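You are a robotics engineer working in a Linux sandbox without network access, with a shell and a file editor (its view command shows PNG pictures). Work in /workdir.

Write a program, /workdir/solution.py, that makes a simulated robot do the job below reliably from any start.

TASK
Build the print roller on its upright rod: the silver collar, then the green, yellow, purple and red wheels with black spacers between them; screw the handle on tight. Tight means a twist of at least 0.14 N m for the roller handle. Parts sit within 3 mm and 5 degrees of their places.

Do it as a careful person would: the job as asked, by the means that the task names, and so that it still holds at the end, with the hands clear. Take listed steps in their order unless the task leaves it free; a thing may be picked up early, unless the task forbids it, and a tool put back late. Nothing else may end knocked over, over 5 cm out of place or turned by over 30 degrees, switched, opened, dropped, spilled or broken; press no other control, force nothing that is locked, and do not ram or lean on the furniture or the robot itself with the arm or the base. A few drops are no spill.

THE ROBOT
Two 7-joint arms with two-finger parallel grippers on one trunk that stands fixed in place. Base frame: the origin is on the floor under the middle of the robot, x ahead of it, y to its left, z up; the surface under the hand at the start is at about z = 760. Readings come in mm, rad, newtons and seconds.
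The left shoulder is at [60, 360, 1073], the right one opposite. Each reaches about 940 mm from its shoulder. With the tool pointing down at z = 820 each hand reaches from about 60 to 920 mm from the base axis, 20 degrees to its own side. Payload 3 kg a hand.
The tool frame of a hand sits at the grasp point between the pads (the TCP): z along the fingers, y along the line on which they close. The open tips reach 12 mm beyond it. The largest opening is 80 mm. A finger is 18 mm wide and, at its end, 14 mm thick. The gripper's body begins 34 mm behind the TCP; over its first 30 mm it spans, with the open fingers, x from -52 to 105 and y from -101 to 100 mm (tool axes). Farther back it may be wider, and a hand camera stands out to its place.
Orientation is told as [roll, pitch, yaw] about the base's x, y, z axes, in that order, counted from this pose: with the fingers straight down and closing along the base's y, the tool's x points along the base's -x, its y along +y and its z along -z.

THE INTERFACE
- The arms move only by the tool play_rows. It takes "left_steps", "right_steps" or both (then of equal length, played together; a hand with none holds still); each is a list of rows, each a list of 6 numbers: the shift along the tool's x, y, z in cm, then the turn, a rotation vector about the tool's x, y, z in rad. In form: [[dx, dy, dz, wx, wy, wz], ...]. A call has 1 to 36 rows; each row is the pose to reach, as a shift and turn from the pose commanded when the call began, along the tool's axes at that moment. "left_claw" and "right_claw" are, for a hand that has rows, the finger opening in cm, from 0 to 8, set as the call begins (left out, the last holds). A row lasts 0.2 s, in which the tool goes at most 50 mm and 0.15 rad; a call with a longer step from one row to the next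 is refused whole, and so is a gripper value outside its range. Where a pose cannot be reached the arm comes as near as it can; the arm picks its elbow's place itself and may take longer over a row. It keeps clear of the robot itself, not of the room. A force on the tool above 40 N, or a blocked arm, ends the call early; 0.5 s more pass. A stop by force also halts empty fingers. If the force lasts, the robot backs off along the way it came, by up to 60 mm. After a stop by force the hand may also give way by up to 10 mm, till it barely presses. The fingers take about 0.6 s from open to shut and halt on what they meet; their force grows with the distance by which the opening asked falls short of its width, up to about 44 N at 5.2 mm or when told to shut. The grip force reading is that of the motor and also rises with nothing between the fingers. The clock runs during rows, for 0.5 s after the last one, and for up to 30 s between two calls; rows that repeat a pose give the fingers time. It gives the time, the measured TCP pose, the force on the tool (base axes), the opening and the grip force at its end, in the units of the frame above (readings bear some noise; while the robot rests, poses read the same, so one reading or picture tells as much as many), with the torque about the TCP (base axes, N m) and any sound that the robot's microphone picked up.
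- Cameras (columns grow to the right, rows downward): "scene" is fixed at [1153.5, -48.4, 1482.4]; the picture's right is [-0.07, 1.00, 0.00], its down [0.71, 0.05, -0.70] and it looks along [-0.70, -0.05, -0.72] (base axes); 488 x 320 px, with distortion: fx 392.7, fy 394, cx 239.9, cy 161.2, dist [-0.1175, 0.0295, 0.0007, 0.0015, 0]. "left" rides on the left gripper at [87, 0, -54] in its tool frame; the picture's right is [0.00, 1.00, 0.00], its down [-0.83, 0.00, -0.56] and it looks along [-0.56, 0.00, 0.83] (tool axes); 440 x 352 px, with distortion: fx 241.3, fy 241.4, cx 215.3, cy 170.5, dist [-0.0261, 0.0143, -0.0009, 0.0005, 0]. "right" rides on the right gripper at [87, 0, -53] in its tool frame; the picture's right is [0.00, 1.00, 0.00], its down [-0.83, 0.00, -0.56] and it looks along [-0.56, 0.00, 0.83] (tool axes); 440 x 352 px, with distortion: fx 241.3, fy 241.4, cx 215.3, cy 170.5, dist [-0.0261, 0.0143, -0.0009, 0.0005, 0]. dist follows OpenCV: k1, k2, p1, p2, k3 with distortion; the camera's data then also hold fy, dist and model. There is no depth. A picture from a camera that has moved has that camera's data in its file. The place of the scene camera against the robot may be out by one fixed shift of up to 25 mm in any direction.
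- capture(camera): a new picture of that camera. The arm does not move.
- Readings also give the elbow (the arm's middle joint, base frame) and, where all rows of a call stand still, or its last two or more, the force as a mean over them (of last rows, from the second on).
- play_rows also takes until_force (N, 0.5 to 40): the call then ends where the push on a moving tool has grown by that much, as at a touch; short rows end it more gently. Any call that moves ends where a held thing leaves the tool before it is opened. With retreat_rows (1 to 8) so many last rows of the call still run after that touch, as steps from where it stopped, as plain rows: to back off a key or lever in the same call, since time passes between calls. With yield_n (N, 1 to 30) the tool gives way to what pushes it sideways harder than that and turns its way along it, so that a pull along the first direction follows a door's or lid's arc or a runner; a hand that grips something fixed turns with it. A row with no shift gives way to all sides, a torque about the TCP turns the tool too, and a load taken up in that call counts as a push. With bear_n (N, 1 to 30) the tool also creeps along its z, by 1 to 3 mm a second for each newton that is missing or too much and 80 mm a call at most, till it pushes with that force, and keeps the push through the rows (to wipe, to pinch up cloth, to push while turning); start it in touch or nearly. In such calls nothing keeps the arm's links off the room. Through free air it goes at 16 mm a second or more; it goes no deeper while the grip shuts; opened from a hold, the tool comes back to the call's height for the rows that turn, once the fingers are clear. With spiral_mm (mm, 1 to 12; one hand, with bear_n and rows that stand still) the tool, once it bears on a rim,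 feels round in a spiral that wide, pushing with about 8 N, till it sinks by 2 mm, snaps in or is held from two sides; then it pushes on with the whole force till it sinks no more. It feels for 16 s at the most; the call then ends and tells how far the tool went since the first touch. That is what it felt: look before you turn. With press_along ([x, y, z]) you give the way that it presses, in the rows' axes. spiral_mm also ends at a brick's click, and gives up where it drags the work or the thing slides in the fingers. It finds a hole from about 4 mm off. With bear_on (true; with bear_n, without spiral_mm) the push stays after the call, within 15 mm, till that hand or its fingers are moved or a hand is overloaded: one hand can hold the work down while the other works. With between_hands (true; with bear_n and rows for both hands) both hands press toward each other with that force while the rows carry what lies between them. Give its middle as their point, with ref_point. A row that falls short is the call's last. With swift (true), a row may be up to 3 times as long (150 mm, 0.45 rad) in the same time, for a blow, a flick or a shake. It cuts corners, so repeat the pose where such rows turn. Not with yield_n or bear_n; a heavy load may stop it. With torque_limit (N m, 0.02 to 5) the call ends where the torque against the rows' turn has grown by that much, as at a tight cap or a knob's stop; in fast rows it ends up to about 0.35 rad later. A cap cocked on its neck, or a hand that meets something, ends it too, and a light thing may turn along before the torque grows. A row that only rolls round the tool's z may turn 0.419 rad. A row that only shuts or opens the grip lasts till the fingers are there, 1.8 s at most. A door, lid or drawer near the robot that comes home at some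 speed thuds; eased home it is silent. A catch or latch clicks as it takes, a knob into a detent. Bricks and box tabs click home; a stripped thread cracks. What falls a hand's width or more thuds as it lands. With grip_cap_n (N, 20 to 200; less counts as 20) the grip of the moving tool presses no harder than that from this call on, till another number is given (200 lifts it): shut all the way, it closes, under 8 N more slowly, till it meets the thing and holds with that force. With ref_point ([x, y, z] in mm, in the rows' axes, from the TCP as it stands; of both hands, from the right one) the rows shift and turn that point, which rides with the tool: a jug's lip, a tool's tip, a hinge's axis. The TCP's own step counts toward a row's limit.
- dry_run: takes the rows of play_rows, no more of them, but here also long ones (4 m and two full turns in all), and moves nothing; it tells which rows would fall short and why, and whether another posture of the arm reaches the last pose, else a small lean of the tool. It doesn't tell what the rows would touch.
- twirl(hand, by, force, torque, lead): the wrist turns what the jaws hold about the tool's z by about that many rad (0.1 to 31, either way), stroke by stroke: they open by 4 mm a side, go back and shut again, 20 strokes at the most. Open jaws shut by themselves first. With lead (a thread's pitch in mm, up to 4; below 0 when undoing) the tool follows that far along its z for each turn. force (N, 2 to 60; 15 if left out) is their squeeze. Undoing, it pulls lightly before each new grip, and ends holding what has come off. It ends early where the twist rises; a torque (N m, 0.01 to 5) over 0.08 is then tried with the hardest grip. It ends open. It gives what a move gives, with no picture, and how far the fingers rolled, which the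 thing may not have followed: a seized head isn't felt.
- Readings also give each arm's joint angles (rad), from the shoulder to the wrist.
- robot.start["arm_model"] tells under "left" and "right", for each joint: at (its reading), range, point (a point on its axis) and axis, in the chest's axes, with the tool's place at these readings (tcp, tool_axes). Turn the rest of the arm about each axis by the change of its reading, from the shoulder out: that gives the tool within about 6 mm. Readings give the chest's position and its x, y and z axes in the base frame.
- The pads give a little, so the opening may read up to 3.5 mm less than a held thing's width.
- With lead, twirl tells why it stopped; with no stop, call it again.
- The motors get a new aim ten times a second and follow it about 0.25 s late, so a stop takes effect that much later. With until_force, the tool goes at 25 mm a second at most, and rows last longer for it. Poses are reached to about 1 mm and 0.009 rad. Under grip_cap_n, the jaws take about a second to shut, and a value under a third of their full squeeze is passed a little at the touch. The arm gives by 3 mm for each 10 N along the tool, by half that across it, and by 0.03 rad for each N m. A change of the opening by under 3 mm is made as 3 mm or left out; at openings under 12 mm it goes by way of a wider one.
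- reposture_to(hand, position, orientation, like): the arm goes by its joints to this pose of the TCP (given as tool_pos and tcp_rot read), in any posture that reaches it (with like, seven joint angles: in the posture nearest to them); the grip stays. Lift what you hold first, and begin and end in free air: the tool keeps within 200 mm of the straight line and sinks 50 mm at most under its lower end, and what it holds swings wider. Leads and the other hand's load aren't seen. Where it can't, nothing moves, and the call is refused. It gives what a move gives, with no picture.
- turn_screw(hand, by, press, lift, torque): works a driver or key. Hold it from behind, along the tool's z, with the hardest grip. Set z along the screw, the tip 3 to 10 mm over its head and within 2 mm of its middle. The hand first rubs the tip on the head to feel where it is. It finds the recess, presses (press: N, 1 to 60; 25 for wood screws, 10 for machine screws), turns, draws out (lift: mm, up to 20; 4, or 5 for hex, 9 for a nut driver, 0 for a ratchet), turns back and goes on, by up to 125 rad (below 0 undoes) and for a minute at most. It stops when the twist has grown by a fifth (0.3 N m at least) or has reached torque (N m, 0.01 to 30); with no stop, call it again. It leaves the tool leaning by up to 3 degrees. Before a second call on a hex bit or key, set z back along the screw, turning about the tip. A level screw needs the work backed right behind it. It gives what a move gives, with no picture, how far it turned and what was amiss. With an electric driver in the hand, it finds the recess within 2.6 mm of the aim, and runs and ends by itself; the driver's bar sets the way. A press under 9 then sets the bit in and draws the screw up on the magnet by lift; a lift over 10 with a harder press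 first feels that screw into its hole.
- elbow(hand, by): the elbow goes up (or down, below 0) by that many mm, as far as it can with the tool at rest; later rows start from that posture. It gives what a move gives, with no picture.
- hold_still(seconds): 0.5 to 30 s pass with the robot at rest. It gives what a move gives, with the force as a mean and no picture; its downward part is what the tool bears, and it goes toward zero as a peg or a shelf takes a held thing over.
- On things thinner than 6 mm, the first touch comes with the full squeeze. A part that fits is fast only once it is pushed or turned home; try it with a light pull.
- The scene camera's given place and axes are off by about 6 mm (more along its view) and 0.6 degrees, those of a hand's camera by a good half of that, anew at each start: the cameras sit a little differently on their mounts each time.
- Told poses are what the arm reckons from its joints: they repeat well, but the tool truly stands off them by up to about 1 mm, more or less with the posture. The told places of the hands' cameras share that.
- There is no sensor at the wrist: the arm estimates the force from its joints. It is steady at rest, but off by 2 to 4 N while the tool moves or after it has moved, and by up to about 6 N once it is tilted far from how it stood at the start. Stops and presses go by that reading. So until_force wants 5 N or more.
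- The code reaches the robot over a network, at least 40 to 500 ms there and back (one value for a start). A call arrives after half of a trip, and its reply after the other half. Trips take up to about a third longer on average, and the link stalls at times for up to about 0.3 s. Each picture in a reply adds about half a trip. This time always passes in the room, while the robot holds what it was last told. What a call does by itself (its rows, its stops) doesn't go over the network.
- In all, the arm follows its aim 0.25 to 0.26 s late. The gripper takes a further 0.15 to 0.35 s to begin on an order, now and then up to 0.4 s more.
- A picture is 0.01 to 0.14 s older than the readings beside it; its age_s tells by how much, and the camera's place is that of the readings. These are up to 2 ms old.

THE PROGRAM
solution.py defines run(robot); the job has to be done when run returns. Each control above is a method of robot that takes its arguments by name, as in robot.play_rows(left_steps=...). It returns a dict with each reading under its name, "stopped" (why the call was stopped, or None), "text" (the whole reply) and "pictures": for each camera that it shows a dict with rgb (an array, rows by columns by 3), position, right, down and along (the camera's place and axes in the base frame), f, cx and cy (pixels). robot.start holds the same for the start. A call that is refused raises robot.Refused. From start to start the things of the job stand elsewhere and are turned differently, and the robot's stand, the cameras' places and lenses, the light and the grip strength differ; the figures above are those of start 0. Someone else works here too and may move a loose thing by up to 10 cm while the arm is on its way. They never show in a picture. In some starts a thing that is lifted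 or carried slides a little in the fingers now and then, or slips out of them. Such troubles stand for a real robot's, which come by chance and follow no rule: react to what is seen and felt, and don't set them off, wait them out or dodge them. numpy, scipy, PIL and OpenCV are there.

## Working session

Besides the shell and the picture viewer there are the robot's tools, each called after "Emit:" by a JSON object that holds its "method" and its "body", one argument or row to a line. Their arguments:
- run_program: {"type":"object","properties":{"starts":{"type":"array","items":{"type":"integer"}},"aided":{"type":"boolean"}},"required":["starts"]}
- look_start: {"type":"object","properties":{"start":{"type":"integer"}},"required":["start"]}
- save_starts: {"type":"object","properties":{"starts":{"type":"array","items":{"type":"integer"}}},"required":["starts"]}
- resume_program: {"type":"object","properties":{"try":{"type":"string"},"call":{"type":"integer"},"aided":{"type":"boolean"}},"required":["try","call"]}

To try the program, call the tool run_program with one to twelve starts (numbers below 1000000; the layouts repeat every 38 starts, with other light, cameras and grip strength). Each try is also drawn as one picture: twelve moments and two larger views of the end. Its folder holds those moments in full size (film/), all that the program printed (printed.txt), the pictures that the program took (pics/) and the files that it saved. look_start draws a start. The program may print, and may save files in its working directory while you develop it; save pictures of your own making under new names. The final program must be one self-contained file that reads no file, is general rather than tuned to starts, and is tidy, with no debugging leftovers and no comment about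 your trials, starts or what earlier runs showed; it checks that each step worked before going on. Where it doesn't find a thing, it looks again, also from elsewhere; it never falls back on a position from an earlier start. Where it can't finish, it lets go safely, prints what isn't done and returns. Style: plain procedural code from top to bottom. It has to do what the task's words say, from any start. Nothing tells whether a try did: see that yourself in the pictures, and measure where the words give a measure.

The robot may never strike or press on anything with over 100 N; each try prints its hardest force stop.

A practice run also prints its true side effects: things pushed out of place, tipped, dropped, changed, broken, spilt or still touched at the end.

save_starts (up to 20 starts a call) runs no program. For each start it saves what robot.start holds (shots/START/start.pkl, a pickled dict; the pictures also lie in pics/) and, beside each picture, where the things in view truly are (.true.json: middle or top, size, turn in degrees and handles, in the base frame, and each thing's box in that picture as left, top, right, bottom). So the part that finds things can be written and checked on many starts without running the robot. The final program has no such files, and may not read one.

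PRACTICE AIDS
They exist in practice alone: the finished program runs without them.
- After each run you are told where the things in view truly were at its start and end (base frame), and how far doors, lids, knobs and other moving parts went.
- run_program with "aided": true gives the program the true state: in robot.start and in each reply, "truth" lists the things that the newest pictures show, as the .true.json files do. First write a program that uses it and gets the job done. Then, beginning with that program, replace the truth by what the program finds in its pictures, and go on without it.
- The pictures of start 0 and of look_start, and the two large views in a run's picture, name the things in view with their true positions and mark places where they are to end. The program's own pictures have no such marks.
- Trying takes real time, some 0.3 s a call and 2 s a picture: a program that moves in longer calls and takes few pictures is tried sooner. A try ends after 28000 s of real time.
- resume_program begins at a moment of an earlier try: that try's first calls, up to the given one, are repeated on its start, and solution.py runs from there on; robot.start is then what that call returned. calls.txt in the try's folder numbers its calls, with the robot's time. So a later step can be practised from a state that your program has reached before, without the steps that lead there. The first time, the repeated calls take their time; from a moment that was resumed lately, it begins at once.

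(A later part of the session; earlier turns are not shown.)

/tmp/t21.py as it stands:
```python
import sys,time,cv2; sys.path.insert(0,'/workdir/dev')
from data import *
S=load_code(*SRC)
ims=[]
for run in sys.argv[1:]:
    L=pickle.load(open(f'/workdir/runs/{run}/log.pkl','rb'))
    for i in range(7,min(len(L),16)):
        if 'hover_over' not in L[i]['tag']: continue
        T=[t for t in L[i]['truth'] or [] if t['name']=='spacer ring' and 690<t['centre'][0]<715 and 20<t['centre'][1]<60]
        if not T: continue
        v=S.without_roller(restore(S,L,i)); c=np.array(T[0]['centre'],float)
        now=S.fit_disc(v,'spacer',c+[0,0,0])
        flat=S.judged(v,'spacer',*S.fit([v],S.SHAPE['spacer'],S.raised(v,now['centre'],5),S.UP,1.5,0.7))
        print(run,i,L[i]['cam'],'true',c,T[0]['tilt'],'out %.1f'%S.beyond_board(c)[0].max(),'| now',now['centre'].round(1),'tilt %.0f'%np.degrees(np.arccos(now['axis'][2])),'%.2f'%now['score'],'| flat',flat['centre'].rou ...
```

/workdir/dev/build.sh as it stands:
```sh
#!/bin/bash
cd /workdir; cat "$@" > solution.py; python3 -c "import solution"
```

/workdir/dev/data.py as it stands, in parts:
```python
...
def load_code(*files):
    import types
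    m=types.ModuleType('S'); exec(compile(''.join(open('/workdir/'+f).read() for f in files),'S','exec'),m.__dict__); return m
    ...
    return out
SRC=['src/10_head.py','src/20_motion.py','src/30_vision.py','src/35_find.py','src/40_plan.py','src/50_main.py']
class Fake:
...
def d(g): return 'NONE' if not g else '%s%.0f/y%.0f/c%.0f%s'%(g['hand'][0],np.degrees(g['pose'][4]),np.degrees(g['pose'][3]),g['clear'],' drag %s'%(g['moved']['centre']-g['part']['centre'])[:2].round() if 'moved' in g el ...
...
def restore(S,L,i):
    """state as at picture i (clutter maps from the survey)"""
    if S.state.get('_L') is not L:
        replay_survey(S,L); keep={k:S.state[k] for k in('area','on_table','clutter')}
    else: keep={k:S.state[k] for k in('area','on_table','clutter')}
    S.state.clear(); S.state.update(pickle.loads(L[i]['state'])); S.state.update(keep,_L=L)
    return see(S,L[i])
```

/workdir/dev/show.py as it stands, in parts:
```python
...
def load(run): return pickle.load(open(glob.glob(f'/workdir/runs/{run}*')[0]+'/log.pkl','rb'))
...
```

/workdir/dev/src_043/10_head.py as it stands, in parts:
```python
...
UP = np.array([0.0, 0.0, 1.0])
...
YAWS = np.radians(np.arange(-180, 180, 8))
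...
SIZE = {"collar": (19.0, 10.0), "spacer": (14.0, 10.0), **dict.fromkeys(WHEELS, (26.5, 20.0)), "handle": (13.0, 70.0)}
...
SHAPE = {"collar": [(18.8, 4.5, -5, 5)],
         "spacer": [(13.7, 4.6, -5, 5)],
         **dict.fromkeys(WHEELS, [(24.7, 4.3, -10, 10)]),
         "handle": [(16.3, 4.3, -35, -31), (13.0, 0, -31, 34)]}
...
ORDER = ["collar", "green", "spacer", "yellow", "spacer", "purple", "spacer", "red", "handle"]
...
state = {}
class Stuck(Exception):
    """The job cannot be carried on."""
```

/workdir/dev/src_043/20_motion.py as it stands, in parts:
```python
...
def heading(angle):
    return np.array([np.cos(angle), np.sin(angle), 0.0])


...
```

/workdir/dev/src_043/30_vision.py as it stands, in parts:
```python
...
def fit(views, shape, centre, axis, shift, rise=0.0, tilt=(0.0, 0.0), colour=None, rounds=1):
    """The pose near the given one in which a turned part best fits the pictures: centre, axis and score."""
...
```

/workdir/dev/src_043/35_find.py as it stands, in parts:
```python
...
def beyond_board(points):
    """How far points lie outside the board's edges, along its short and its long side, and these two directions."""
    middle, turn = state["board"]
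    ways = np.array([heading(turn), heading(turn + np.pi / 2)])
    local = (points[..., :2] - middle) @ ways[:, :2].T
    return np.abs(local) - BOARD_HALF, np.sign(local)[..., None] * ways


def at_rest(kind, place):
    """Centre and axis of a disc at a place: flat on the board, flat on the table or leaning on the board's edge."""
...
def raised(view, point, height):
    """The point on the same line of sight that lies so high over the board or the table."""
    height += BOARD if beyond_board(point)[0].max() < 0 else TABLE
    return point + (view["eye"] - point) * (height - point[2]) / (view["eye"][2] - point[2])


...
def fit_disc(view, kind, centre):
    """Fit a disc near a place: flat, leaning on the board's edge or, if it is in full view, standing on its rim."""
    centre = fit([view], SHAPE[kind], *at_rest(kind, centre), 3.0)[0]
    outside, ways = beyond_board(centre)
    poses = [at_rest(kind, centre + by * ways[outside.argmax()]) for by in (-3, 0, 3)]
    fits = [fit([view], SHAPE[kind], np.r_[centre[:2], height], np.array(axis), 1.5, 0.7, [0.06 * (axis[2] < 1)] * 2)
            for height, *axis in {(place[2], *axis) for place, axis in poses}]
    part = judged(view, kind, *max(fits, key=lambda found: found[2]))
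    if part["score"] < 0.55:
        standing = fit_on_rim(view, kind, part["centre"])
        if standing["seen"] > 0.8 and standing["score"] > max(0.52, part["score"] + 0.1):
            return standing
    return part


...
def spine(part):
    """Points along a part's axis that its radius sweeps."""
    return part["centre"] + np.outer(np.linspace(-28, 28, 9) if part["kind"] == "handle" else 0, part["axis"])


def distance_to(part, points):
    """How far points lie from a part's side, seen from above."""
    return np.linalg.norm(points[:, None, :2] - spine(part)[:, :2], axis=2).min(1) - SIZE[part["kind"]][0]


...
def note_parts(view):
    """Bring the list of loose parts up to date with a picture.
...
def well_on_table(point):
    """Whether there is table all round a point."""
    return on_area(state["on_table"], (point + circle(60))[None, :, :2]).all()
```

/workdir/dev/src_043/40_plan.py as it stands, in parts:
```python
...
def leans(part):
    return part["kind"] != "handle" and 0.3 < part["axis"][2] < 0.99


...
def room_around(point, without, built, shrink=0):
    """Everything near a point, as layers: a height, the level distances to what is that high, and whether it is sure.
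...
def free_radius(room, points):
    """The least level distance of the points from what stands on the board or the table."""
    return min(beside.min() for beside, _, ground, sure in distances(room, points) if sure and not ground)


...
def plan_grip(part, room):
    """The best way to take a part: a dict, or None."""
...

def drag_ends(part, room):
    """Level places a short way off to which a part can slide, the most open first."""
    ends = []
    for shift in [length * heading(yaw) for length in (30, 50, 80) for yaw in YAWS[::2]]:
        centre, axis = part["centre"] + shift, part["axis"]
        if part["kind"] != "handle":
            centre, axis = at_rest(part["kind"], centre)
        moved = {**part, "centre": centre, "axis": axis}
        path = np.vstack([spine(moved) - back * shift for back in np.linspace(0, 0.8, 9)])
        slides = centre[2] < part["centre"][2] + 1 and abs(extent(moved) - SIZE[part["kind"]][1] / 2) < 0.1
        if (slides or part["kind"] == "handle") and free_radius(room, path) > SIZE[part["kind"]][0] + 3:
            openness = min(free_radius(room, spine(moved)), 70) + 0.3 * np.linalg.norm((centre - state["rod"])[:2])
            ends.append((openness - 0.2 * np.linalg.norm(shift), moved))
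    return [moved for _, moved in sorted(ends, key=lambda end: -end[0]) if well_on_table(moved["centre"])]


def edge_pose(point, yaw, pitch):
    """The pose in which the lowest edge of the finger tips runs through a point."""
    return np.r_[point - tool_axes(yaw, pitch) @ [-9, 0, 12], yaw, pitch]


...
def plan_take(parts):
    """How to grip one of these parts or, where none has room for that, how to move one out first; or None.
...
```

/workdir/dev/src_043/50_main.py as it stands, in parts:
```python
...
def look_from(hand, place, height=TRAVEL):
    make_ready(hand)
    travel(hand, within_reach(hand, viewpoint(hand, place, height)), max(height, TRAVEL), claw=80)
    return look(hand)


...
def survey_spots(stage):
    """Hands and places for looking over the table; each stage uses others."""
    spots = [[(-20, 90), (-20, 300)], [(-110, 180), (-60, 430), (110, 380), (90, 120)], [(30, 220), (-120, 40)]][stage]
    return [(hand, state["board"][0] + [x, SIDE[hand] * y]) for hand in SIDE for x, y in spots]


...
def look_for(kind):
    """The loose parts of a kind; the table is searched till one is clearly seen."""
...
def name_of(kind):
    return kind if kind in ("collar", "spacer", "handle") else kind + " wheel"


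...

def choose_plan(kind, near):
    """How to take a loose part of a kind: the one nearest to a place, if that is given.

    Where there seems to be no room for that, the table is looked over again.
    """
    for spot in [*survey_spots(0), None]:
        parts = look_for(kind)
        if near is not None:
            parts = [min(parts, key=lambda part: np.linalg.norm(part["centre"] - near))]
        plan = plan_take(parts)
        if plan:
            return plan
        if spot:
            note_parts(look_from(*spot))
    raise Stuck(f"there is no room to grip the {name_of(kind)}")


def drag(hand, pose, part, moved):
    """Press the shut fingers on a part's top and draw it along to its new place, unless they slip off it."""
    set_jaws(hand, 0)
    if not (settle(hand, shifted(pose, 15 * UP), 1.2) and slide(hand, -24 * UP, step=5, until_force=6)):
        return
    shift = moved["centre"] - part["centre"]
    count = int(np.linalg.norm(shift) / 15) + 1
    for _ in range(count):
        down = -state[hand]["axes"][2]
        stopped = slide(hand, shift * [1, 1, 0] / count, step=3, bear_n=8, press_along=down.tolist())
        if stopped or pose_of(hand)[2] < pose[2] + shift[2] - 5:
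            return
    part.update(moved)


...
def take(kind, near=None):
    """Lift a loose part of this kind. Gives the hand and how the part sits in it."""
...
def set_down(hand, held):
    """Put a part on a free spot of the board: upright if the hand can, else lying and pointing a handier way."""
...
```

```bash
cd /workdir; sed -n 236,275p runs/043_start9/dbg.txt | cut -c1-250; for r in 043_start85 043_start123 043_start161 040_start85 040_start123 040_start161; do echo $r; grep -E "^(GRIP|DRAG|NUDGE).*spacer" runs/$r/dbg.txt | awk '$0~/-2[0-9][0-9]\./' | cut -c1-200; done
```

```text
HELD purple True [-3.1, 0.3, 4.8] pitch 29 tilt 1 err [0.6, 0.2, 0.1] tilt 1
  #171 t457 r put_on_rod<add [646.3, 49.1, 1000.0] [-0.0, 0.52, -2.78] F [1.1, -0.2, -1.5] Tz 0.03 0.13 gap 52.1  
  #172 t458 r settle<put_on_rod<add [645.4, 51.2, 993.2] [0.01, 0.52, -2.77] F [1.5, 0.8, -2.4] Tz 0.15 0.15 gap 52.1  
  #173 t459 r settle<put_on_rod<add [645.9, 49.9, 994.3] [-0.0, 0.53, -2.78] F [1.8, 0.2, -2.4] Tz 0.14 0.14 gap 52.1  
  #174 t460 r settle<put_on_rod<add [645.1, 49.3, 992.7] [-0.0, 0.52, -2.78] F [1.9, 0.3, -2.1] Tz 0.21 0.16 gap 52.1  
  #175 t463 r slide<put_on_rod<add [645.4, 49.5, 946.2] [-0.0, 0.52, -2.78] F [1.7, -1.5, -0.3] Tz 0.21 0.16 gap 52.1  
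  #176 t465 r set_jaws<withdraw<put_on_rod [645.6, 49.6, 945.4] [-0.0, 0.52, -2.78] F [1.5, -1.6, -0.6] Tz 0.21 0.14 gap 74.1  
  #177 t466 r slide<withdraw<put_on_rod [644.4, 50.5, 1012.0] [-0.0, 0.52, -2.78] F [1.1, 0.2, -2.3] Tz 0.14 0.13 gap 74.1  
  #178 t468 r look_from<tops_the_stack<add [601.5, 31.4, 997.7] [0.01, 0.52, -2.77] F [-0.2, -1.9, 0.3] Tz 0.32 0.17 gap 80.0  
 #179 pic37 right look_from<tops_the_stack<add
TOP purple ([645.7, 50.2, 925.2], 'err [0.7, 0.2, 6.2] tilt 0')
DRAG to [674.2, -302.7, 765.0] spacer right [650.46, -229.43, 792.6, 3.0, 0.21] clear 3.3 score 0.60 [0.0, 0.0, 1.0] err [-0.8, -0.6, -0.0] tilt 0
  #180 t474 r hover_over<take<add [651.3, -228.4, 837.4] [-0.0, 0.21, 3.01] F [-1.6, -1.4, 1.3] Tz 0.1 0.14 gap 40.0  
 #181 pic38 right hover_over<take<add
PARTS r0.79(616,139) s0.69(646,-229) h0.51(621,-221)
DRAG to [675.7, -302.8, 765.0] spacer right [652.03, -228.62, 792.58, 3.14, 0.21] clear 3.2 score 0.69 [0.0, 0.0, 1.0] err [0.7, -0.6, -0.0] tilt 0
  #182 t481 r set_jaws<drag<take [651.0, -228.5, 837.3] [-0.0, 0.21, 3.0] F [-1.6, -1.6, 0.1] Tz 0.02 0.16 gap 0.0  
  #183 t482 r settle<drag<take [652.0, -228.2, 807.3] [0.0, 0.21, 3.14] F [-0.1, -2.2, -0.8] Tz 0.21 0.17 gap 0.0  
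  #184 t484 r slide<drag<take [652.1, -229.0, 792.7] [0.0, 0.21, -3.14] F [-0.9, -2.0, -0.1] Tz 0.1 0.14 gap 0.0 STOP stopped in row 5 (right hand): the force on the tool changed by as much as was asked; the commanded pose now lies on the row's lin 
  #185 t486 r slide<drag<take [656.6, -238.0, 792.6] [-0.01, 0.21, -3.14] F [-3.8, 4.1, 10.0] Tz -0.02 0.13 gap 0.0  
  #186 t488 r slide<drag<take [662.0, -252.8, 789.4] [-0.0, 0.21, -3.14] F [-0.2, -0.7, 3.7] Tz 0.06 0.17 gap 0.0  
  #187 t489 r slide<drag<take [662.6, -253.7, 788.8] [0.0, 0.21, -3.14] F [0.3, -1.3, -0.7] Tz 0.11 0.16 gap 0.0 STOP stopped in row 2 (right hand): the force on the tool passed its limit at 40 N (the readings are from after the stop); the commande 
  #188 t490 r slide<take<add [661.6, -253.7, 837.4] [0.0, 0.21, -3.14] F [0.3, -2.0, -0.9] Tz 0.05 0.16 gap 0.0  
DRAG to [675.7, -302.8, 765.0] spacer right [651.79, -230.36, 792.58, 2.86, 0.21] clear 3.2 score 0.69 [0.0, 0.0, 1.0] err [0.7, -0.6, -0.0] tilt 0
  #189 t497 r hover_over<take<add [651.8, -230.6, 838.5] [-0.0, 0.21, 2.86] F [1.6, -2.4, -1.7] Tz 0.04 0.11 gap 40.0  
 #190 pic39 right hover_over<take<add
PARTS r0.79(616,139) s0.78(651,-240) h0.48(621,-223)
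NUDGE to [647.3, -253.1, 765.0] spacer right [654.27, -246.15, 785.48, -0.35, 0.7] clear 6.6 score 0.78 [-0.02, -0.44, 0.9] err [0.5, 0.2, 0.2] tilt 24
  #191 t508 r hover_over<take<add [653.2, -238.8, 1011.5] [0.0, -0.0, 1.25] F [1.6, -0.7, -3.3] Tz 0.02 0.14 gap 44.0  
  #192 t513 r hover_over<take<add [654.6, -245.7, 902.7] [-0.01, 0.7, -0.36] F [-1.0, -1.2, 0.7] Tz -0.03 0.17 gap 44.0  
  #193 t514 r hover_over<take<add [654.6, -246.7, 831.6] [0.0, 0.7, -0.35] F [-1.4, 1.1, 0.0] Tz 0.06 0.18 gap 44.0  
 #194 pic40 right hover_over<take<add
PARTS r0.79(616,139) s0.76(651,-240) h0.60(620,-221)
NUDGE to [648.2, -253.4, 765.0] spacer right [655.89, -245.89, 785.39, -0.21, 0.52] clear 7.6 score 0.76 [-0.02, -0.41, 0.91] err [-0.1, 0.3, 0.3] tilt 24
  #195 t522 r settle<lower_to<nudge [656.2, -246.1, 810.1] [0.0, 0.52, -0.2] F [0.5, -1.4, -0.8] Tz 0.07 0.25 gap 44.0  
  #196 t524 r slide<lower_to<nudge [655.9, -245.7, 785.1] [0.0, 0.52, -0.2] F [-0.3, -1.3, 0.9] Tz 0.21 0.26 gap 44.0  
  #197 t526 r slide<nudge<take [651.9, -265.5, 785.1] [0.0, 0.52, -0.21] F [-0.6, -0.3, 0.5] Tz -0.03 0.25 gap 44.0  
  #198 t527 r slide<take<add [651.2, -264.9, 830.2] [0.0, 0.52, -0.21] F [-1.1, -1.2, 1.9] Tz -0.15 0.3 gap 44.0  
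DRAG to [634.4, -332.2, 765.0] spacer right [654.31, -255.18, 783.61, 2.86, 0.21] clear 8.2 score 0.76 [0.0, 0.0, 1.0] err [-2.8, -13.4, -5.0] tilt 24
  #199 t534 r hover_over<take<add [653.2, -261.4, 1012.1] [-0.0, 0.0, 1.23] F [1.1, -0.1, -0.2] Tz 0.16 0.21 gap 40.0  
043_start85
GRIP spacer right [644.09, -227.62, 785.06, 3.14, 0.52] clear 14.1 score 0.82 [0.0, 0.0, 1.0] err [-0.9, 0.4, -0.0] tilt 0
GRIP spacer right [644.6, -228.05, 785.1, 3.14, 0.52] clear 14.5 score 0.72 [0.0, 0.0, 1.0] err [-0.4, -0.0, 0.0] tilt 0
043_start123
DRAG to [674.6, -303.5, 765.0] spacer right [650.87, -230.2, 792.54, 3.0, 0.21] clear 3.2 score 0.56 [0.0, 0.0, 1.0] err [-0.4, -1.3, -0.1] tilt 0
GRIP spacer right [645.39, -228.35, 785.14, 3.14, 0.52] clear 14.9 score 0.70 [0.0, 0.0, 1.0] err [0.4, -0.4, 0.0] tilt 0
GRIP spacer right [645.68, -228.34, 785.11, 3.14, 0.52] clear 14.6 score 0.68 [0.0, 0.0, 1.0] err [0.7, -0.3, 0.0] tilt 0
GRIP spacer right [645.68, -228.34, 785.11, 2.86, 0.52] clear 14.6 score 0.68 [0.0, 0.0, 1.0] err [0.7, -0.3, 0.0] tilt 0
GRIP spacer right [647.69, -228.88, 785.11, 2.86, 0.52] clear 14.7 score 0.68 [0.0, 0.0, 1.0] err [0.7, -0.9, 0.0] tilt 0
043_start161
DRAG to [675.0, -302.3, 765.0] spacer right [651.31, -228.98, 792.71, 3.0, 0.21] clear 3.4 score 0.65 [0.0, 0.0, 1.0] err [0.1, -0.1, 0.1] tilt 0
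DRAG to [675.2, -302.4, 765.0] spacer right [651.34, -229.96, 792.64, 2.86, 0.21] clear 4.2 score 0.73 [0.0, 0.0, 1.0] err [0.3, -0.2, 0.0] tilt 0
DRAG to [675.2, -302.4, 765.0] spacer right [651.59, -228.22, 792.64, 3.14, 0.21] clear 3.3 score 0.73 [0.0, 0.0, 1.0] err [0.3, -0.2, 0.0] tilt 0
DRAG to [656.3, -329.0, 765.0] spacer right [654.15, -250.36, 783.61, 3.0, 0.21] clear 5.8 score 0.86 [0.0, 0.0, 1.0] err [0.9, -0.5, 0.0] tilt 0
DRAG to [656.2, -328.9, 765.0] spacer right [654.06, -250.21, 783.66, 3.0, 0.21] clear 5.9 score 0.83 [0.0, 0.0, 1.0] err [0.8, -0.3, 0.1] tilt 0
040_start85
GRIP spacer right [644.73, -227.04, 785.09, 3.14, 0.52] clear 14.4 score 0.82 [0.0, 0.0, 1.0] err [-0.3, 1.0, -0.1] tilt 0
GRIP spacer right [645.06, -227.65, 785.19, 0.49, 0.52] clear 15.6 score 0.74 [0.0, 0.0, 1.0] err [0.1, 0.3, 0.1] tilt 0
GRIP spacer right [643.92, -229.1, 785.09, -0.07, 0.52] clear 14.0 score 0.74 [0.0, 0.0, 1.0] err [-1.1, -1.1, -0.1] tilt 0
GRIP spacer right [643.49, -228.68, 785.12, -0.07, 0.52] clear 13.0 score 0.74 [0.0, 0.0, 1.0] err [-1.5, -0.7, 0.0] tilt 0
040_start123
GRIP spacer right [645.0, -228.37, 785.17, 3.14, 0.52] clear 15.4 score 0.82 [0.0, 0.0, 1.0] err [0.0, -0.4, 0.1] tilt 0
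GRIP spacer right [645.12, -228.6, 785.12, 3.14, 0.52] clear 14.7 score 0.73 [0.0, 0.0, 1.0] err [0.1, -0.6, 0.0] tilt 0
040_start161
DRAG to [675.7, -302.8, 765.0] spacer right [651.96, -229.51, 792.62, 3.0, 0.21] clear 3.3 score 0.67 [0.0, 0.0, 1.0] err [0.7, -0.6, 0.0] tilt 0
DRAG to [675.4, -302.0, 765.0] spacer right [651.7, -227.87, 792.54, 3.14, 0.21] clear 3.2 score 0.73 [0.0, 0.0, 1.0] err [0.4, 0.1, -0.1] tilt 0
GRIP spacer right [671.44, -286.22, 775.82, -0.07, 0.42] clear 11.0 score 0.85 [0.0, 0.0, 1.0] err [0.4, 0.8, -0.0] tilt 0
GRIP spacer right [671.17, -286.81, 775.87, -0.07, 0.42] clear 12.0 score 0.86 [0.0, 0.0, 1.0] err [0.2, 0.2, 0.0] tilt 0
```

```bash
cd /workdir; grep -h "^DRAG" runs/0{29,30,34,35,37,39,40,43}_start*/dbg.txt -H | awk -F'[/:]' '{print $2": "$4}' | grep -v "tilt [123][0-9]" | cut -c1-170 | awk '{k=$1; if(c[k]++<3) print}' | head -70
```

```text
029_start52: DRAG to [819.6, 166.6, 765.0] spacer left [761.09, 107.32, 802.2, 1.33, 0.38] clear 4.0 score 0.69 [0.99, 0.11, 0.0] err [1.0, -0.9, -0.3] tilt 90
029_start52: DRAG to [819.3, 166.7, 765.0] spacer left [760.79, 107.44, 802.2, 1.33, 0.38] clear 4.0 score 0.70 [0.99, 0.1, 0.0] err [0.7, -0.8, -0.3] tilt 90
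029_start52: DRAG to [818.3, 165.6, 765.0] spacer left [759.83, 106.29, 802.2, 1.33, 0.38] clear 4.4 score 0.56 [0.99, 0.12, 0.0] err [-0.2, -2.0, -0.3] tilt 90
030_start47: DRAG to [747.9, 136.5, 765.0] spacer left [706.98, 65.65, 784.91, 1.05, 0.52] clear 3.7 score 0.70 [0.0, 0.0, 1.0] err [-0.1, 0.2, 0.0] tilt 0
030_start47: DRAG to [746.7, 137.0, 765.0] spacer left [705.84, 66.12, 785.0, 1.05, 0.52] clear 3.7 score 0.76 [0.0, 0.0, 1.0] err [-1.3, 0.7, 0.1] tilt 0
030_start85: DRAG to [674.6, -303.2, 765.0] spacer right [650.91, -229.91, 792.65, 3.0, 0.21] clear 4.2 score 0.67 [0.0, 0.0, 1.0] err [-0.3, -1.0, 0.0] tilt 0
030_start85: DRAG to [674.8, -301.3, 765.0] spacer right [651.12, -227.97, 792.7, 3.0, 0.21] clear 5.6 score 0.72 [0.0, 0.0, 1.0] err [-0.1, 0.9, 0.1] tilt 0
030_start85: DRAG to [674.8, -301.3, 765.0] spacer right [651.12, -226.21, 792.7, 3.28, 0.21] clear 3.4 score 0.72 [0.0, 0.0, 1.0] err [-0.1, 0.9, 0.1] tilt 0
030_start95: DRAG to [759.9, 106.3, 765.0] spacer left [766.5, 60.37, 783.59, -2.44, 0.21] clear 7.1 score 0.81 [0.0, 0.0, 1.0] err [-0.3, -1.7, -0.0] tilt 0
030_start95: DRAG to [760.2, 108.0, 765.0] spacer left [766.78, 62.04, 783.61, -2.44, 0.21] clear 8.0 score 0.82 [0.0, 0.0, 1.0] err [-0.1, -0.0, 0.0] tilt 0
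035_start123: DRAG to [736.1, 123.8, 765.0] spacer left [715.67, 44.72, 784.91, 0.91, 0.52] clear 3.7 score 0.83 [0.0, 0.0, 1.0] err [-0.2, 0.1, 0.0] tilt 0
035_start123: DRAG to [675.9, -303.0, 765.0] spacer right [652.21, -229.71, 792.47, 3.0, 0.21] clear 3.1 score 0.74 [0.0, 0.0, 1.0] err [1.0, -0.8, -0.1] tilt 0
035_start128: DRAG to [768.4, 195.5, 765.0] spacer left [755.14, 119.61, 801.31, -2.86, 0.21] clear 5.1 score 0.74 [1.0, 0.05, 0.0] err [-1.9, -1.1, -0.3] tilt 90
035_start128: DRAG to [763.7, 172.1, 765.0] spacer left [751.84, 124.34, 802.68, 1.33, 0.7] clear 4.0 score 0.59 [0.97, 0.23, 0.0] err [0.6, 4.5, -0.3] tilt 90
035_start128: DRAG to [774.5, 163.1, 765.0] spacer left [749.66, 120.58, 802.68, 1.33, 0.7] clear 3.4 score 0.74 [1.0, 0.01, 0.0] err [-1.5, 0.8, -0.3] tilt 90
035_start161: DRAG to [749.9, 140.3, 765.0] spacer left [709.03, 69.51, 784.89, 1.05, 0.52] clear 3.7 score 0.81 [0.0, 0.0, 1.0] err [-0.1, 0.1, -0.0] tilt 0
035_start161: DRAG to [749.8, 140.0, 765.0] spacer left [708.88, 69.12, 784.85, 1.05, 0.52] clear 3.7 score 0.86 [0.0, 0.0, 1.0] err [-0.2, -0.3, -0.0] tilt 0
035_start161: DRAG to [675.7, -302.6, 765.0] spacer right [651.75, -230.14, 792.73, 2.86, 0.21] clear 5.2 score 0.74 [0.0, 0.0, 1.0] err [0.7, -0.4, 0.1] tilt 0
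035_start166: DRAG to [768.3, 203.7, 765.0] spacer left [768.3, 121.11, 784.68, 0.77, 0.38] clear 3.2 score 0.59 [0.0, 0.0, 1.0] err [1.1, 2.8, -8.8] tilt 90
035_start166: DRAG to [766.3, 200.2, 765.0] spacer left [766.68, 117.24, 802.2, 0.91, 0.38] clear 4.8 score 0.73 [0.36, 0.93, 0.0] err [-0.9, -0.7, -0.3] tilt 90
035_start166: DRAG to [766.4, 200.4, 765.0] spacer left [767.23, 117.11, 802.2, 1.05, 0.38] clear 4.8 score 0.72 [0.35, 0.94, 0.0] err [-0.8, -0.6, -0.3] tilt 90
035_start90: DRAG to [790.7, 142.9, 765.0] spacer left [767.19, 103.37, 789.02, 1.33, 0.52] clear 12.2 score 0.73 [0.24, -0.04, 0.97] err [-0.2, -0.8, 4.3] tilt 0
037_start47: DRAG to [710.1, 163.9, 765.0] spacer left [712.19, 82.27, 784.87, 1.19, 0.52] clear 3.3 score 0.77 [0.0, 0.0, 1.0] err [-0.1, -0.1, -0.0] tilt 0
037_start47: DRAG to [710.3, 163.8, 765.0] spacer left [712.38, 82.23, 784.88, 1.19, 0.52] clear 3.3 score 0.83 [0.0, 0.0, 1.0] err [0.0, -0.1, -0.0] tilt 0
037_start52: DRAG to [811.9, 162.6, 765.0] spacer left [753.96, 105.3, 802.59, 1.33, 0.52] clear 4.0 score 0.69 [0.99, 0.13, 0.0] err [-0.6, -1.0, -0.3] tilt 90
037_start52: DRAG to [811.4, 162.6, 765.0] spacer left [752.38, 103.41, 802.2, 1.19, 0.38] clear 7.8 score 0.74 [1.0, 0.09, 0.0] err [-1.2, -1.0, -0.3] tilt 90
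037_start52: DRAG to [811.4, 162.6, 765.0] spacer left [752.38, 103.41, 802.2, 1.19, 0.38] clear 7.8 score 0.74 [1.0, 0.09, 0.0] err [-1.2, -1.0, -0.3] tilt 90
037_start90: DRAG to [800.5, 135.1, 765.0] spacer left [764.74, 101.17, 785.0, 1.33, 0.7] clear 5.4 score 0.82 [0.0, 0.0, 1.0] err [0.5, -0.6, 0.0] tilt 0
039_start128: DRAG to [799.3, 172.2, 765.0] spacer left [757.38, 99.55, 784.52, 1.05, 0.38] clear 4.3 score 0.78 [0.0, 0.0, 1.0] err [0.3, -1.1, 0.0] tilt 0
039_start166: DRAG to [779.8, 181.2, 765.0] spacer left [758.98, 100.05, 784.44, 1.19, 0.38] clear 3.6 score 0.77 [0.0, 0.0, 1.0] err [-0.6, -0.4, -0.1] tilt 0
039_start52: DRAG to [799.1, 170.4, 765.0] spacer left [757.16, 97.76, 784.53, 1.05, 0.38] clear 3.6 score 0.86 [0.0, 0.0, 1.0] err [-0.9, -1.9, 0.0] tilt 0
039_start52: DRAG to [799.0, 170.3, 765.0] spacer left [757.03, 97.71, 784.55, 1.05, 0.38] clear 3.6 score 0.77 [0.0, 0.0, 1.0] err [-1.0, -2.0, 0.0] tilt 0
039_start90: DRAG to [794.6, 137.0, 765.0] spacer left [758.87, 103.05, 784.94, 1.33, 0.7] clear 4.7 score 0.77 [0.0, 0.0, 1.0] err [0.7, 0.3, -0.0] tilt 0
040_start161: DRAG to [748.9, 129.4, 765.0] spacer left [708.0, 58.56, 784.87, 1.05, 0.52] clear 3.7 score 0.81 [0.0, 0.0, 1.0] err [-0.1, 0.1, -0.0] tilt 0
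040_start161: DRAG to [749.0, 129.0, 765.0] spacer left [708.09, 58.21, 784.83, 1.05, 0.52] clear 3.7 score 0.84 [0.0, 0.0, 1.0] err [-0.0, -0.2, -0.1] tilt 0
040_start161: DRAG to [675.7, -302.8, 765.0] spacer right [651.96, -229.51, 792.62, 3.0, 0.21] clear 3.3 score 0.67 [0.0, 0.0, 1.0] err [0.7, -0.6, 0.0] tilt 0
040_start85: DRAG to [770.7, 138.4, 765.0] spacer left [713.44, 83.64, 785.01, 1.19, 0.7] clear 4.3 score 0.75 [0.0, 0.0, 1.0] err [-0.9, -2.1, 0.0] tilt 0
040_start85: DRAG to [770.4, 139.1, 765.0] spacer left [712.16, 81.9, 784.9, 1.19, 0.52] clear 4.8 score 0.85 [0.0, 0.0, 1.0] err [-1.2, -1.4, 0.0] tilt 0
043_start123: DRAG to [734.6, 119.8, 765.0] spacer left [714.12, 40.79, 784.89, 0.91, 0.52] clear 3.7 score 0.67 [0.0, 0.0, 1.0] err [8.2, 8.2, 0.0] tilt 0
043_start123: DRAG to [748.5, 104.4, 765.0] spacer left [707.19, 33.83, 784.86, 0.77, 0.52] clear 3.7 score 0.79 [0.0, 0.0, 1.0] err [0.5, 1.1, -0.0] tilt 0
043_start123: DRAG to [674.6, -303.5, 765.0] spacer right [650.87, -230.2, 792.54, 3.0, 0.21] clear 3.2 score 0.56 [0.0, 0.0, 1.0] err [-0.4, -1.3, -0.1] tilt 0
043_start128: DRAG to [781.1, 176.5, 765.0] spacer left [759.85, 95.56, 784.44, 1.05, 0.38] clear 3.6 score 0.77 [0.0, 0.0, 1.0] err [-0.2, -0.1, -0.1] tilt 0
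043_start161: DRAG to [747.5, 106.1, 765.0] spacer left [706.23, 35.54, 784.89, 0.77, 0.52] clear 3.7 score 0.81 [0.0, 0.0, 1.0] err [-0.5, -0.2, 0.0] tilt 0
043_start161: DRAG to [675.0, -302.3, 765.0] spacer right [651.31, -228.98, 792.71, 3.0, 0.21] clear 3.4 score 0.65 [0.0, 0.0, 1.0] err [0.1, -0.1, 0.1] tilt 0
043_start161: DRAG to [675.2, -302.4, 765.0] spacer right [651.34, -229.96, 792.64, 2.86, 0.21] clear 4.2 score 0.73 [0.0, 0.0, 1.0] err [0.3, -0.2, 0.0] tilt 0
043_start47: DRAG to [766.2, 39.0, 765.0] spacer left [716.59, 43.24, 784.98, 1.19, 0.7] clear 6.2 score 0.62 [0.0, 0.0, 1.0] err [9.3, 8.5, 0.0] tilt 0
043_start47: DRAG to [756.2, -28.0, 765.0] spacer right [706.08, 36.57, 784.89, -1.05, 0.52] clear 6.0 score 0.86 [0.0, 0.0, 1.0] err [-0.0, 1.0, 0.0] tilt 0
043_start47: DRAG to [766.3, 38.8, 765.0] spacer left [716.72, 43.07, 784.98, 1.19, 0.7] clear 6.2 score 0.65 [0.0, 0.0, 1.0] err [9.4, 8.3, 0.0] tilt 0
043_start52: DRAG to [799.1, 167.5, 765.0] spacer left [758.42, 95.45, 784.75, 1.33, 0.45] clear 3.1 score 0.86 [0.0, 0.0, 1.0] err [-0.9, -1.8, 0.0] tilt 0
043_start57: DRAG to [774.6, 65.0, 765.0] spacer left [765.37, 41.59, 783.37, -2.72, 0.21] clear 4.8 score 0.76 [0.0, 0.0, 1.0] err [-1.4, -1.0, -0.2] tilt 0
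043_start57: DRAG to [775.6, 66.4, 765.0] spacer left [766.36, 42.94, 783.64, -2.72, 0.21] clear 4.8 score 0.78 [0.0, 0.0, 1.0] err [-0.4, 0.4, 0.0] tilt 0
043_start85: DRAG to [713.7, 122.3, 765.0] spacer left [715.04, 41.3, 784.89, 0.63, 0.52] clear 3.7 score 0.73 [0.0, 0.0, 1.0] err [9.5, 8.4, 0.0] tilt 0
043_start85: DRAG to [719.2, -23.4, 765.0] spacer right [712.59, 28.74, 784.73, -1.05, 0.45] clear 3.1 score 0.74 [0.0, 0.0, 1.0] err [6.0, -7.7, 0.0] tilt 0
043_start85: DRAG to [747.6, 102.7, 765.0] spacer left [706.32, 32.15, 784.77, 0.77, 0.52] clear 3.7 score 0.81 [0.0, 0.0, 1.0] err [-0.4, 0.4, -0.1] tilt 0
043_start9: DRAG to [734.4, 118.8, 765.0] spacer left [713.92, 39.76, 784.89, 0.91, 0.52] clear 3.7 score 0.71 [0.0, 0.0, 1.0] err [8.0, 9.2, 0.0] tilt 0
043_start9: DRAG to [749.2, 103.0, 765.0] spacer left [707.95, 32.46, 784.84, 0.77, 0.52] clear 3.7 score 0.82 [0.0, 0.0, 1.0] err [0.2, -0.3, -0.1] tilt 0
043_start9: DRAG to [674.2, -302.7, 765.0] spacer right [650.46, -229.43, 792.6, 3.0, 0.21] clear 3.3 score 0.60 [0.0, 0.0, 1.0] err [-0.8, -0.6, -0.0] tilt 0
043_start90: DRAG to [778.4, 178.4, 765.0] spacer left [757.08, 97.43, 784.5, 1.05, 0.38] clear 3.1 score 0.86 [0.0, 0.0, 1.0] err [1.0, -0.2, -0.0] tilt 0
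043_start90: DRAG to [778.4, 177.9, 765.0] spacer left [758.33, 97.51, 784.7, 1.33, 0.45] clear 3.1 score 0.75 [0.0, 0.0, 1.0] err [1.0, -0.7, -0.0] tilt 0grep: runs/034_start*/dbg.txt: No such file or directory
```

```bash
cd /workdir; python3 - <<'EOF'
p='src/35_find.py'; s=open(p).read()
old='''            for height, *axis in {(place[2], *axis) for place, axis in poses}]
'''
new=old+'''    flat = raised(view, centre, SIZE[kind][1] / 2)
    if abs(beyond_board(flat)[0].max() - SIZE[kind][0]) < 4:
        fits.append(fit([view], SHAPE[kind], flat, UP, 1.5, 0.7))
'''
assert s.count(old)==1; s=s.replace(old,new); open(p,'w').write(s)

p='src/40_plan.py'; s=open(p).read()
old=s[s.index('def drag_ends'):s.index('def edge_pose')]
new='''def drag_ends(part, room):
    """Level places a short way off to which a part can slide without crossing the board's edge, the most open first."""
    radius, ends = SIZE[part["kind"]][0], []
    on_board = beyond_board(part["centre"])[0].max() < 0
    for shift in [length * heading(yaw) for length in (30, 50, 80) for yaw in YAWS[::2]]:
        centre, axis = part["centre"] + shift, part["axis"]
        if part["kind"] != "handle":
            centre, axis = at_rest(part["kind"], centre)
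        moved, outside = {**part, "centre": centre, "axis": axis}, beyond_board(centre)[0].max()
        path = np.vstack([spine(moved) - back * shift for back in np.linspace(0, 0.8, 9)])
        slides = outside < -6 if on_board else outside > radius and not leans(moved)
        if (slides or part["kind"] == "handle") and free_radius(room, path) > radius + 3:
            openness = min(free_radius(room, spine(moved)), 70) + 0.3 * np.linalg.norm((centre - state["rod"])[:2])
            ends.append((openness - 0.2 * np.linalg.norm(shift), moved))
    return [moved for _, moved in sorted(ends, key=lambda end: -end[0]) if well_on_table(moved["centre"])]


'''
s=s.replace(old,new); open(p,'w').write(s)
EOF
awk 'length>120' src/*.py
cat > /tmp/t22.py <<'EOF'
import sys,time; sys.path.insert(0,'/workdir/dev')
from data import *
S=load_code(*SRC)
for run in sys.argv[1:]:
    L=pickle.load(open(f'/workdir/runs/{run}/log.pkl','rb')); n=0
    for i,l in enumerate(L):
        if 'hover_over' not in l['tag']: continue
        st=pickle.loads(l['state'])
        if S.ORDER[len(st['built'])]!='spacer' or len(st['built'])!=6: continue
        v=restore(S,L,i); S.note_parts(v); S.state['failed']=[]
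        P=[p for p in S.state['parts'] if p['kind']=='spacer']
        t=time.time(); g=S.plan_take(P)
        print(run,i,[(p['kind'][0],p['centre'].round().tolist(),p['axis'].round(2).tolist()) for p in S.state['parts']],d(g),g and 'push' in g,'%.0fs'%(time.time()-t),flush=True)
        n+=1
        if n==2: break
EOF
(timeout 550 python3 /tmp/t22.py 043_start9 043_start161 040_start161 043_start123 035_start123 035_start161 030_start85 > /tmp/a.txt 2>&1 & timeout 550 python3 /tmp/t21.py 043_start47 043_start9 043_start85 043_start123 > /tmp/b.txt 2>&1; wait); cat /tmp/a.txt; cut -c1-125 /tmp/b.txt
```

```text
043_start9 38 [('r', [616.0, 139.0, 779.0], [0.0, 0.0, 1.0]), ('s', [646.0, -229.0, 774.0], [0.0, 0.0, 1.0]), ('h', [619.0, -223.0, 781.0], [0.21, 0.98, -0.03])] NONE None 11s
043_start9 39 [('r', [616.0, 139.0, 779.0], [0.0, 0.0, 1.0]), ('s', [652.0, -240.0, 770.0], [-0.02, -0.44, 0.9]), ('h', [621.0, -223.0, 782.0], [-0.26, -0.97, -0.04])] r22/y-16/c8 drag [ -3. -14.] True 4s
043_start161 37 [('r', [616.0, 138.0, 779.0], [0.0, 0.0, 1.0]), ('s', [645.0, -228.0, 774.0], [0.0, 0.0, 1.0]), ('h', [620.0, -219.0, 781.0], [-0.25, -0.97, -0.04])] NONE None 7s
043_start161 38 [('s', [648.0, -249.0, 765.0], [0.0, 0.0, 1.0]), ('r', [616.0, 138.0, 779.0], [0.0, 0.0, 1.0]), ('h', [620.0, -222.0, 781.0], [0.2, 0.98, -0.02])] r12/y172/c6 drag [  8. -80.] False 2s
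040_start161 38 [('r', [616.0, 139.0, 779.0], [0.0, 0.0, 1.0]), ('s', [645.0, -228.0, 774.0], [0.0, 0.0, 1.0]), ('h', [620.0, -219.0, 781.0], [-0.23, -0.97, -0.03])] NONE None 10s
040_start161 39 [('s', [671.0, -286.0, 765.0], [0.0, 0.0, 1.0]), ('r', [616.0, 139.0, 779.0], [0.0, 0.0, 1.0]), ('h', [620.0, -219.0, 781.0], [-0.23, -0.97, -0.03])] r24/y-4/c11 False 1s
043_start123 39 [('r', [616.0, 139.0, 779.0], [0.0, 0.0, 1.0]), ('s', [645.0, -228.0, 774.0], [0.0, 0.0, 1.0]), ('h', [517.0, -202.0, 783.0], [0.26, 0.96, 0.01])] r30/y180/c15 False 0s
043_start123 40 [('r', [616.0, 139.0, 779.0], [0.0, 0.0, 1.0]), ('s', [646.0, -228.0, 774.0], [0.0, 0.0, 1.0]), ('h', [517.0, -202.0, 783.0], [0.26, 0.96, 0.01])] r30/y180/c15 False 0s
035_start123 39 [('r', [616.0, 138.0, 779.0], [0.0, 0.0, 1.0]), ('s', [646.0, -229.0, 774.0], [0.0, 0.0, 1.0]), ('h', [517.0, -202.0, 783.0], [0.25, 0.97, 0.01])] r30/y180/c15 False 0s
035_start123 40 [('r', [616.0, 138.0, 779.0], [0.0, 0.0, 1.0]), ('s', [646.0, -229.0, 774.0], [0.0, 0.0, 1.0]), ('h', [517.0, -202.0, 783.0], [0.25, 0.97, 0.01])] r30/y180/c14 False 0s
035_start161 37 [('r', [616.0, 138.0, 779.0], [0.0, 0.0, 1.0]), ('s', [645.0, -228.0, 774.0], [0.0, 0.0, 1.0]), ('h', [614.0, -227.0, 781.0], [0.17, 0.98, -0.06])] r0/y172/c3 False 2s
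035_start161 39 [('r', [616.0, 138.0, 779.0], [0.0, 0.0, 1.0]), ('s', [507.0, -101.0, 774.0], [0.0, 0.0, 1.0]), ('h', [614.0, -227.0, 781.0], [0.17, 0.98, -0.06])] r30/y196/c15 False 0s
030_start85 38 [('r', [616.0, 139.0, 779.0], [0.0, 0.0, 1.0]), ('s', [645.0, -227.0, 774.0], [0.0, 0.0, 1.0]), ('h', [616.0, -220.0, 781.0], [0.19, 0.98, -0.04])] r12/y172/c6 drag [29.  6.] False 3s
030_start85 39 [('r', [616.0, 139.0, 779.0], [0.0, 0.0, 1.0]), ('h', [617.0, -220.0, 782.0], [0.17, 0.98, -0.05])] NONE None 0s
043_start47 7 left true [699.  48. 771.] 31 out 5.4 | now [698.3  48.7 771.8] tilt 32 0.74 | flat [701.4  49.5 765. ] 0.46 ou
043_start47 8 right true [707.  34. 765.] 0 out 13.5 | now [705.5  35.3 765. ] tilt 0 0.73 | flat [705.6  35.3 765. ] 0.73 ou
043_start47 9 left true [707.  34. 765.] 0 out 13.5 | now [706.9  35.  765. ] tilt 0 0.85 | flat [707.  35. 765.] 0.86 out 13
043_start47 10 right true [707.  34. 765.] 0 out 13.5 | now [705.7  35.  765. ] tilt 0 0.73 | flat [705.7  35.  764.9] 0.74 o
043_start47 11 left true [707.  34. 765.] 0 out 13.5 | now [706.7  35.1 765. ] tilt 0 0.85 | flat [706.7  35.1 765. ] 0.86 ou
043_start47 12 right true [707.  34. 765.] 0 out 13.5 | now [705.6  34.5 765. ] tilt 0 0.73 | flat [705.6  34.5 765. ] 0.73 o
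043_start47 13 left true [707.  34. 765.] 0 out 13.5 | now [706.5  34.9 765. ] tilt 0 0.85 | flat [706.8  34.8 765. ] 0.85 ou
043_start47 14 right true [707.  34. 765.] 0 out 13.5 | now [705.8  35.1 765. ] tilt 0 0.74 | flat [705.9  35.1 765. ] 0.74 o
043_start47 15 left true [707.  35. 765.] 0 out 13.5 | now [706.4  35.1 765. ] tilt 0 0.85 | flat [706.6  35.1 765. ] 0.85 ou
043_start9 7 left true [699.  48. 771.] 31 out 4.9 | now [698.7  48.6 772. ] tilt 33 0.74 | flat [701.2  49.2 765.1] 0.50 out
043_start9 8 left true [707.  32. 765.] 0 out 12.9 | now [707.2  32.6 765. ] tilt 0 0.78 | flat [707.3  32.6 765. ] 0.79 out 
043_start9 9 right true [707.  32. 765.] 0 out 12.9 | now [706.2  32.4 764.9] tilt 0 0.79 | flat [706.2  32.4 765. ] 0.80 out
043_start9 10 left true [709.  34. 765.] 0 out 14.9 | now [709.2  33.7 765. ] tilt 0 0.82 | flat [709.2  33.7 765. ] 0.82 out
043_start85 7 left true [699.  48. 771.] 31 out 5.8 | now [697.9  47.2 770.8] tilt 29 0.75 | flat [700.9  47.5 765.1] 0.47 ou
043_start85 8 left true [707.  34. 765.] 0 out 13.7 | now [705.8  32.6 764.8] tilt 0 0.78 | flat [705.8  32.6 765.1] 0.78 out
043_start85 9 right true [707.  34. 765.] 0 out 13.7 | now [705.7  34.1 765.1] tilt 0 0.79 | flat [705.7  34.  765.1] 0.80 ou
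043_start85 10 left true [708.  34. 765.] 0 out 14.7 | now [706.2  33.  765. ] tilt 0 0.77 | flat [706.2  33.  765. ] 0.77 ou
043_start85 11 right true [708.  34. 765.] 0 out 14.7 | now [706.7  34.5 765. ] tilt 0 0.80 | flat [706.7  34.5 765. ] 0.80 o
043_start85 12 left true [708.  34. 765.] 0 out 14.7 | now [706.4  33.4 765. ] tilt 0 0.77 | flat [706.2  33.4 765. ] 0.77 ou
043_start85 13 right true [708.  33. 765.] 0 out 14.7 | now [707.6  33.4 764.9] tilt 0 0.81 | flat [707.6  33.4 764.9] 0.81 o
043_start85 14 left true [708.  33. 765.] 0 out 14.7 | now [706.6  31.8 765. ] tilt 0 0.77 | flat [706.9  31.9 765. ] 0.77 ou
043_start123 7 left true [699.  48. 771.] 31 out 5.5 | now [698.7  47.6 771.6] tilt 32 0.76 | flat [701.   48.2 765.2] 0.50 o
043_start123 8 left true [707.  34. 765.] 0 out 13.5 | now [706.8  33.5 764.9] tilt 0 0.79 | flat [706.8  33.5 765. ] 0.80 ou
043_start123 9 right true [707.  34. 765.] 0 out 13.5 | now [705.6  33.6 765.1] tilt 0 0.77 | flat [705.6  33.6 765.1] 0.78 o
043_start123 10 left true [708.  34. 765.] 0 out 14.5 | now [707.8  34.  765. ] tilt 0 0.80 | flat [707.9  34.  765. ] 0.80 o
```

```bash
cd /workdir; python3 - <<'EOF'
p='src/50_main.py'; s=open(p).read()
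old=s[s.index('def choose_plan'):s.index('def drag(hand')]
new='''def make_room(parts):
    """Put the nearest other loose part that hems these in on a freer spot. Tells whether there was one to take."""
    kind, centres = parts[0]["kind"], np.array([part["centre"] for part in parts])
    for other in sorted(state["parts"], key=lambda other: distance_to(other, centres).min()):
        if other["kind"] != kind and distance_to(other, centres).min() < SIZE[kind][0] + 30:
            if plan_grip(other, room_around(other["centre"], other, state["built"])):
                set_down(*take(other["kind"], other["centre"]))
                return True
    return False


def choose_plan(kind, near):
    """How to take a loose part of a kind: the one nearest to a place, if that is given.

    Where there is no room for that, a part beside it is put aside or else the table is looked over again.
    """
    for spot in [*survey_spots(0), None]:
        parts = look_for(kind)
        if near is not None:
            parts = [min(parts, key=lambda part: np.linalg.norm(part["centre"] - near))]
        plan = plan_take(parts)
        if plan:
            return plan
        if spot and not make_room(parts):
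            note_parts(look_from(*spot))
    raise Stuck(f"there is no room to grip the {name_of(kind)}")


'''
s=s.replace(old,new); open(p,'w').write(s)
EOF
awk 'length>120' src/*.py
cat > /tmp/t23.py <<'EOF'
import sys,time; sys.path.insert(0,'/workdir/dev')
from data import *
S=load_code(*SRC)
for a in sys.argv[1:]:
    run,i=a.split(':'); i=int(i)
    L=pickle.load(open(f'/workdir/runs/{run}/log.pkl','rb'))
    v=restore(S,L,i); S.note_parts(v); S.state['failed']=[]
    h=[p for p in S.state['parts'] if p['kind']=='handle'][0]; s=[p for p in S.state['parts'] if p['kind']=='spacer'][0]
    print(run,h['centre'].round(1),h['axis'].round(2),'%.2f'%h['score'],'ring',s['centre'].round(1),[ (t['name'],t['centre']) for t in L[i]['truth'] if t['name'] in ('roller handle','spacer ring')])
    for sh in (0,5,12,40):
        room=S.room_around(h['centre'],h,S.state['built'],sh); g=S.plan_grip(h,room)
        print('  shrink',sh,d(g),g and 'along %.0f'%((g['pose'][:3]-h['centre'])@h['axis']),g and g['opening'])
    print('  take',d(S.plan_take([h])),flush=True)
EOF
(timeout 550 python3 /tmp/t23.py 043_start9:38 043_start161:37 > /tmp/a.txt 2>&1 & timeout 550 python3 /tmp/t23.py 040_start161:38 030_start85:38 035_start161:37 > /tmp/b.txt 2>&1; wait); cat /tmp/a.txt /tmp/b.txt
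```

```text
043_start9 [ 618.7 -222.6  781. ] [ 0.21  0.98 -0.03] 0.53 ring [ 645.7 -228.6  774. ] [('spacer ring', [645.0, 50.0, 904.0]), ('spacer ring', [645.0, -228.0, 774.0]), ('spacer ring', [645.0, 50.0, 874.0]), ('roller handle', [620.0, -222.0, 782.0])]
  shrink 0 r30/y168/c18 along -0 80
  shrink 5 r30/y168/c18 along -0 80
  shrink 12 r30/y168/c18 along -0 80
  shrink 40 r30/y168/c18 along -0 80
  take r30/y168/c18
043_start161 [ 619.5 -219.2  781.4] [-0.25 -0.97 -0.04] 0.52 ring [ 645.3 -228.2  774. ] [('spacer ring', [645.0, 50.0, 904.0]), ('spacer ring', [645.0, -228.0, 774.0]), ('spacer ring', [645.0, 50.0, 874.0]), ('roller handle', [620.0, -222.0, 782.0])]
  shrink 0 r30/y166/c17 along -0 80
  shrink 5 r30/y166/c17 along -0 80
  shrink 12 r30/y166/c17 along -0 80
  shrink 40 r30/y166/c17 along -0 80
  take r30/y166/c17
040_start161 [ 619.9 -219.   781.3] [-0.23 -0.97 -0.02] 0.47 ring [ 645.3 -227.9  773.9] [('spacer ring', [645.0, 50.0, 904.0]), ('spacer ring', [645.0, -228.0, 774.0]), ('spacer ring', [645.0, 50.0, 874.0]), ('roller handle', [620.0, -222.0, 782.0])]
  shrink 0 r30/y167/c16 along -0 80
  shrink 5 r30/y167/c16 along -0 80
  shrink 12 r30/y167/c16 along -0 80
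  shrink 40 r30/y167/c16 along -0 80
  take r30/y167/c16
030_start85 [ 616.  -220.   781.5] [ 0.18  0.98 -0.05] 0.53 ring [ 644.9 -227.1  774.1] [('spacer ring', [645.0, 50.0, 904.0]), ('spacer ring', [645.0, -228.0, 774.0]), ('spacer ring', [645.0, 50.0, 874.0]), ('roller handle', [617.0, -221.0, 782.0])]
  shrink 0 r30/y169/c18 along -0 80
  shrink 5 r30/y169/c18 along -0 80
  shrink 12 r30/y169/c18 along -0 80
  shrink 40 r30/y169/c18 along -0 80
  take r30/y169/c18
035_start161 [ 617.7 -220.6  781.1] [ 0.21  0.98 -0.06] 0.25 ring [ 645.1 -227.8  774. ] [('spacer ring', [645.0, 50.0, 904.0]), ('spacer ring', [645.0, -228.0, 774.0]), ('spacer ring', [645.0, 50.0, 874.0]), ('roller handle', [617.0, -221.0, 782.0])]
  shrink 0 r30/y168/c18 along -0 80
  shrink 5 r30/y168/c18 along -0 80
  shrink 12 r30/y168/c18 along -0 80
  shrink 40 r30/y168/c18 along -0 80
  take r30/y168/c18
```

```bash
cd /workdir; mkdir -p dev/src_044 && cp src/*.py dev/src_044/; dev/build.sh src/*.py dev/shim.py; md5sum solution.py
```

```text
50e9d917b9b349c685bb0474b837ee3d  solution.py
```

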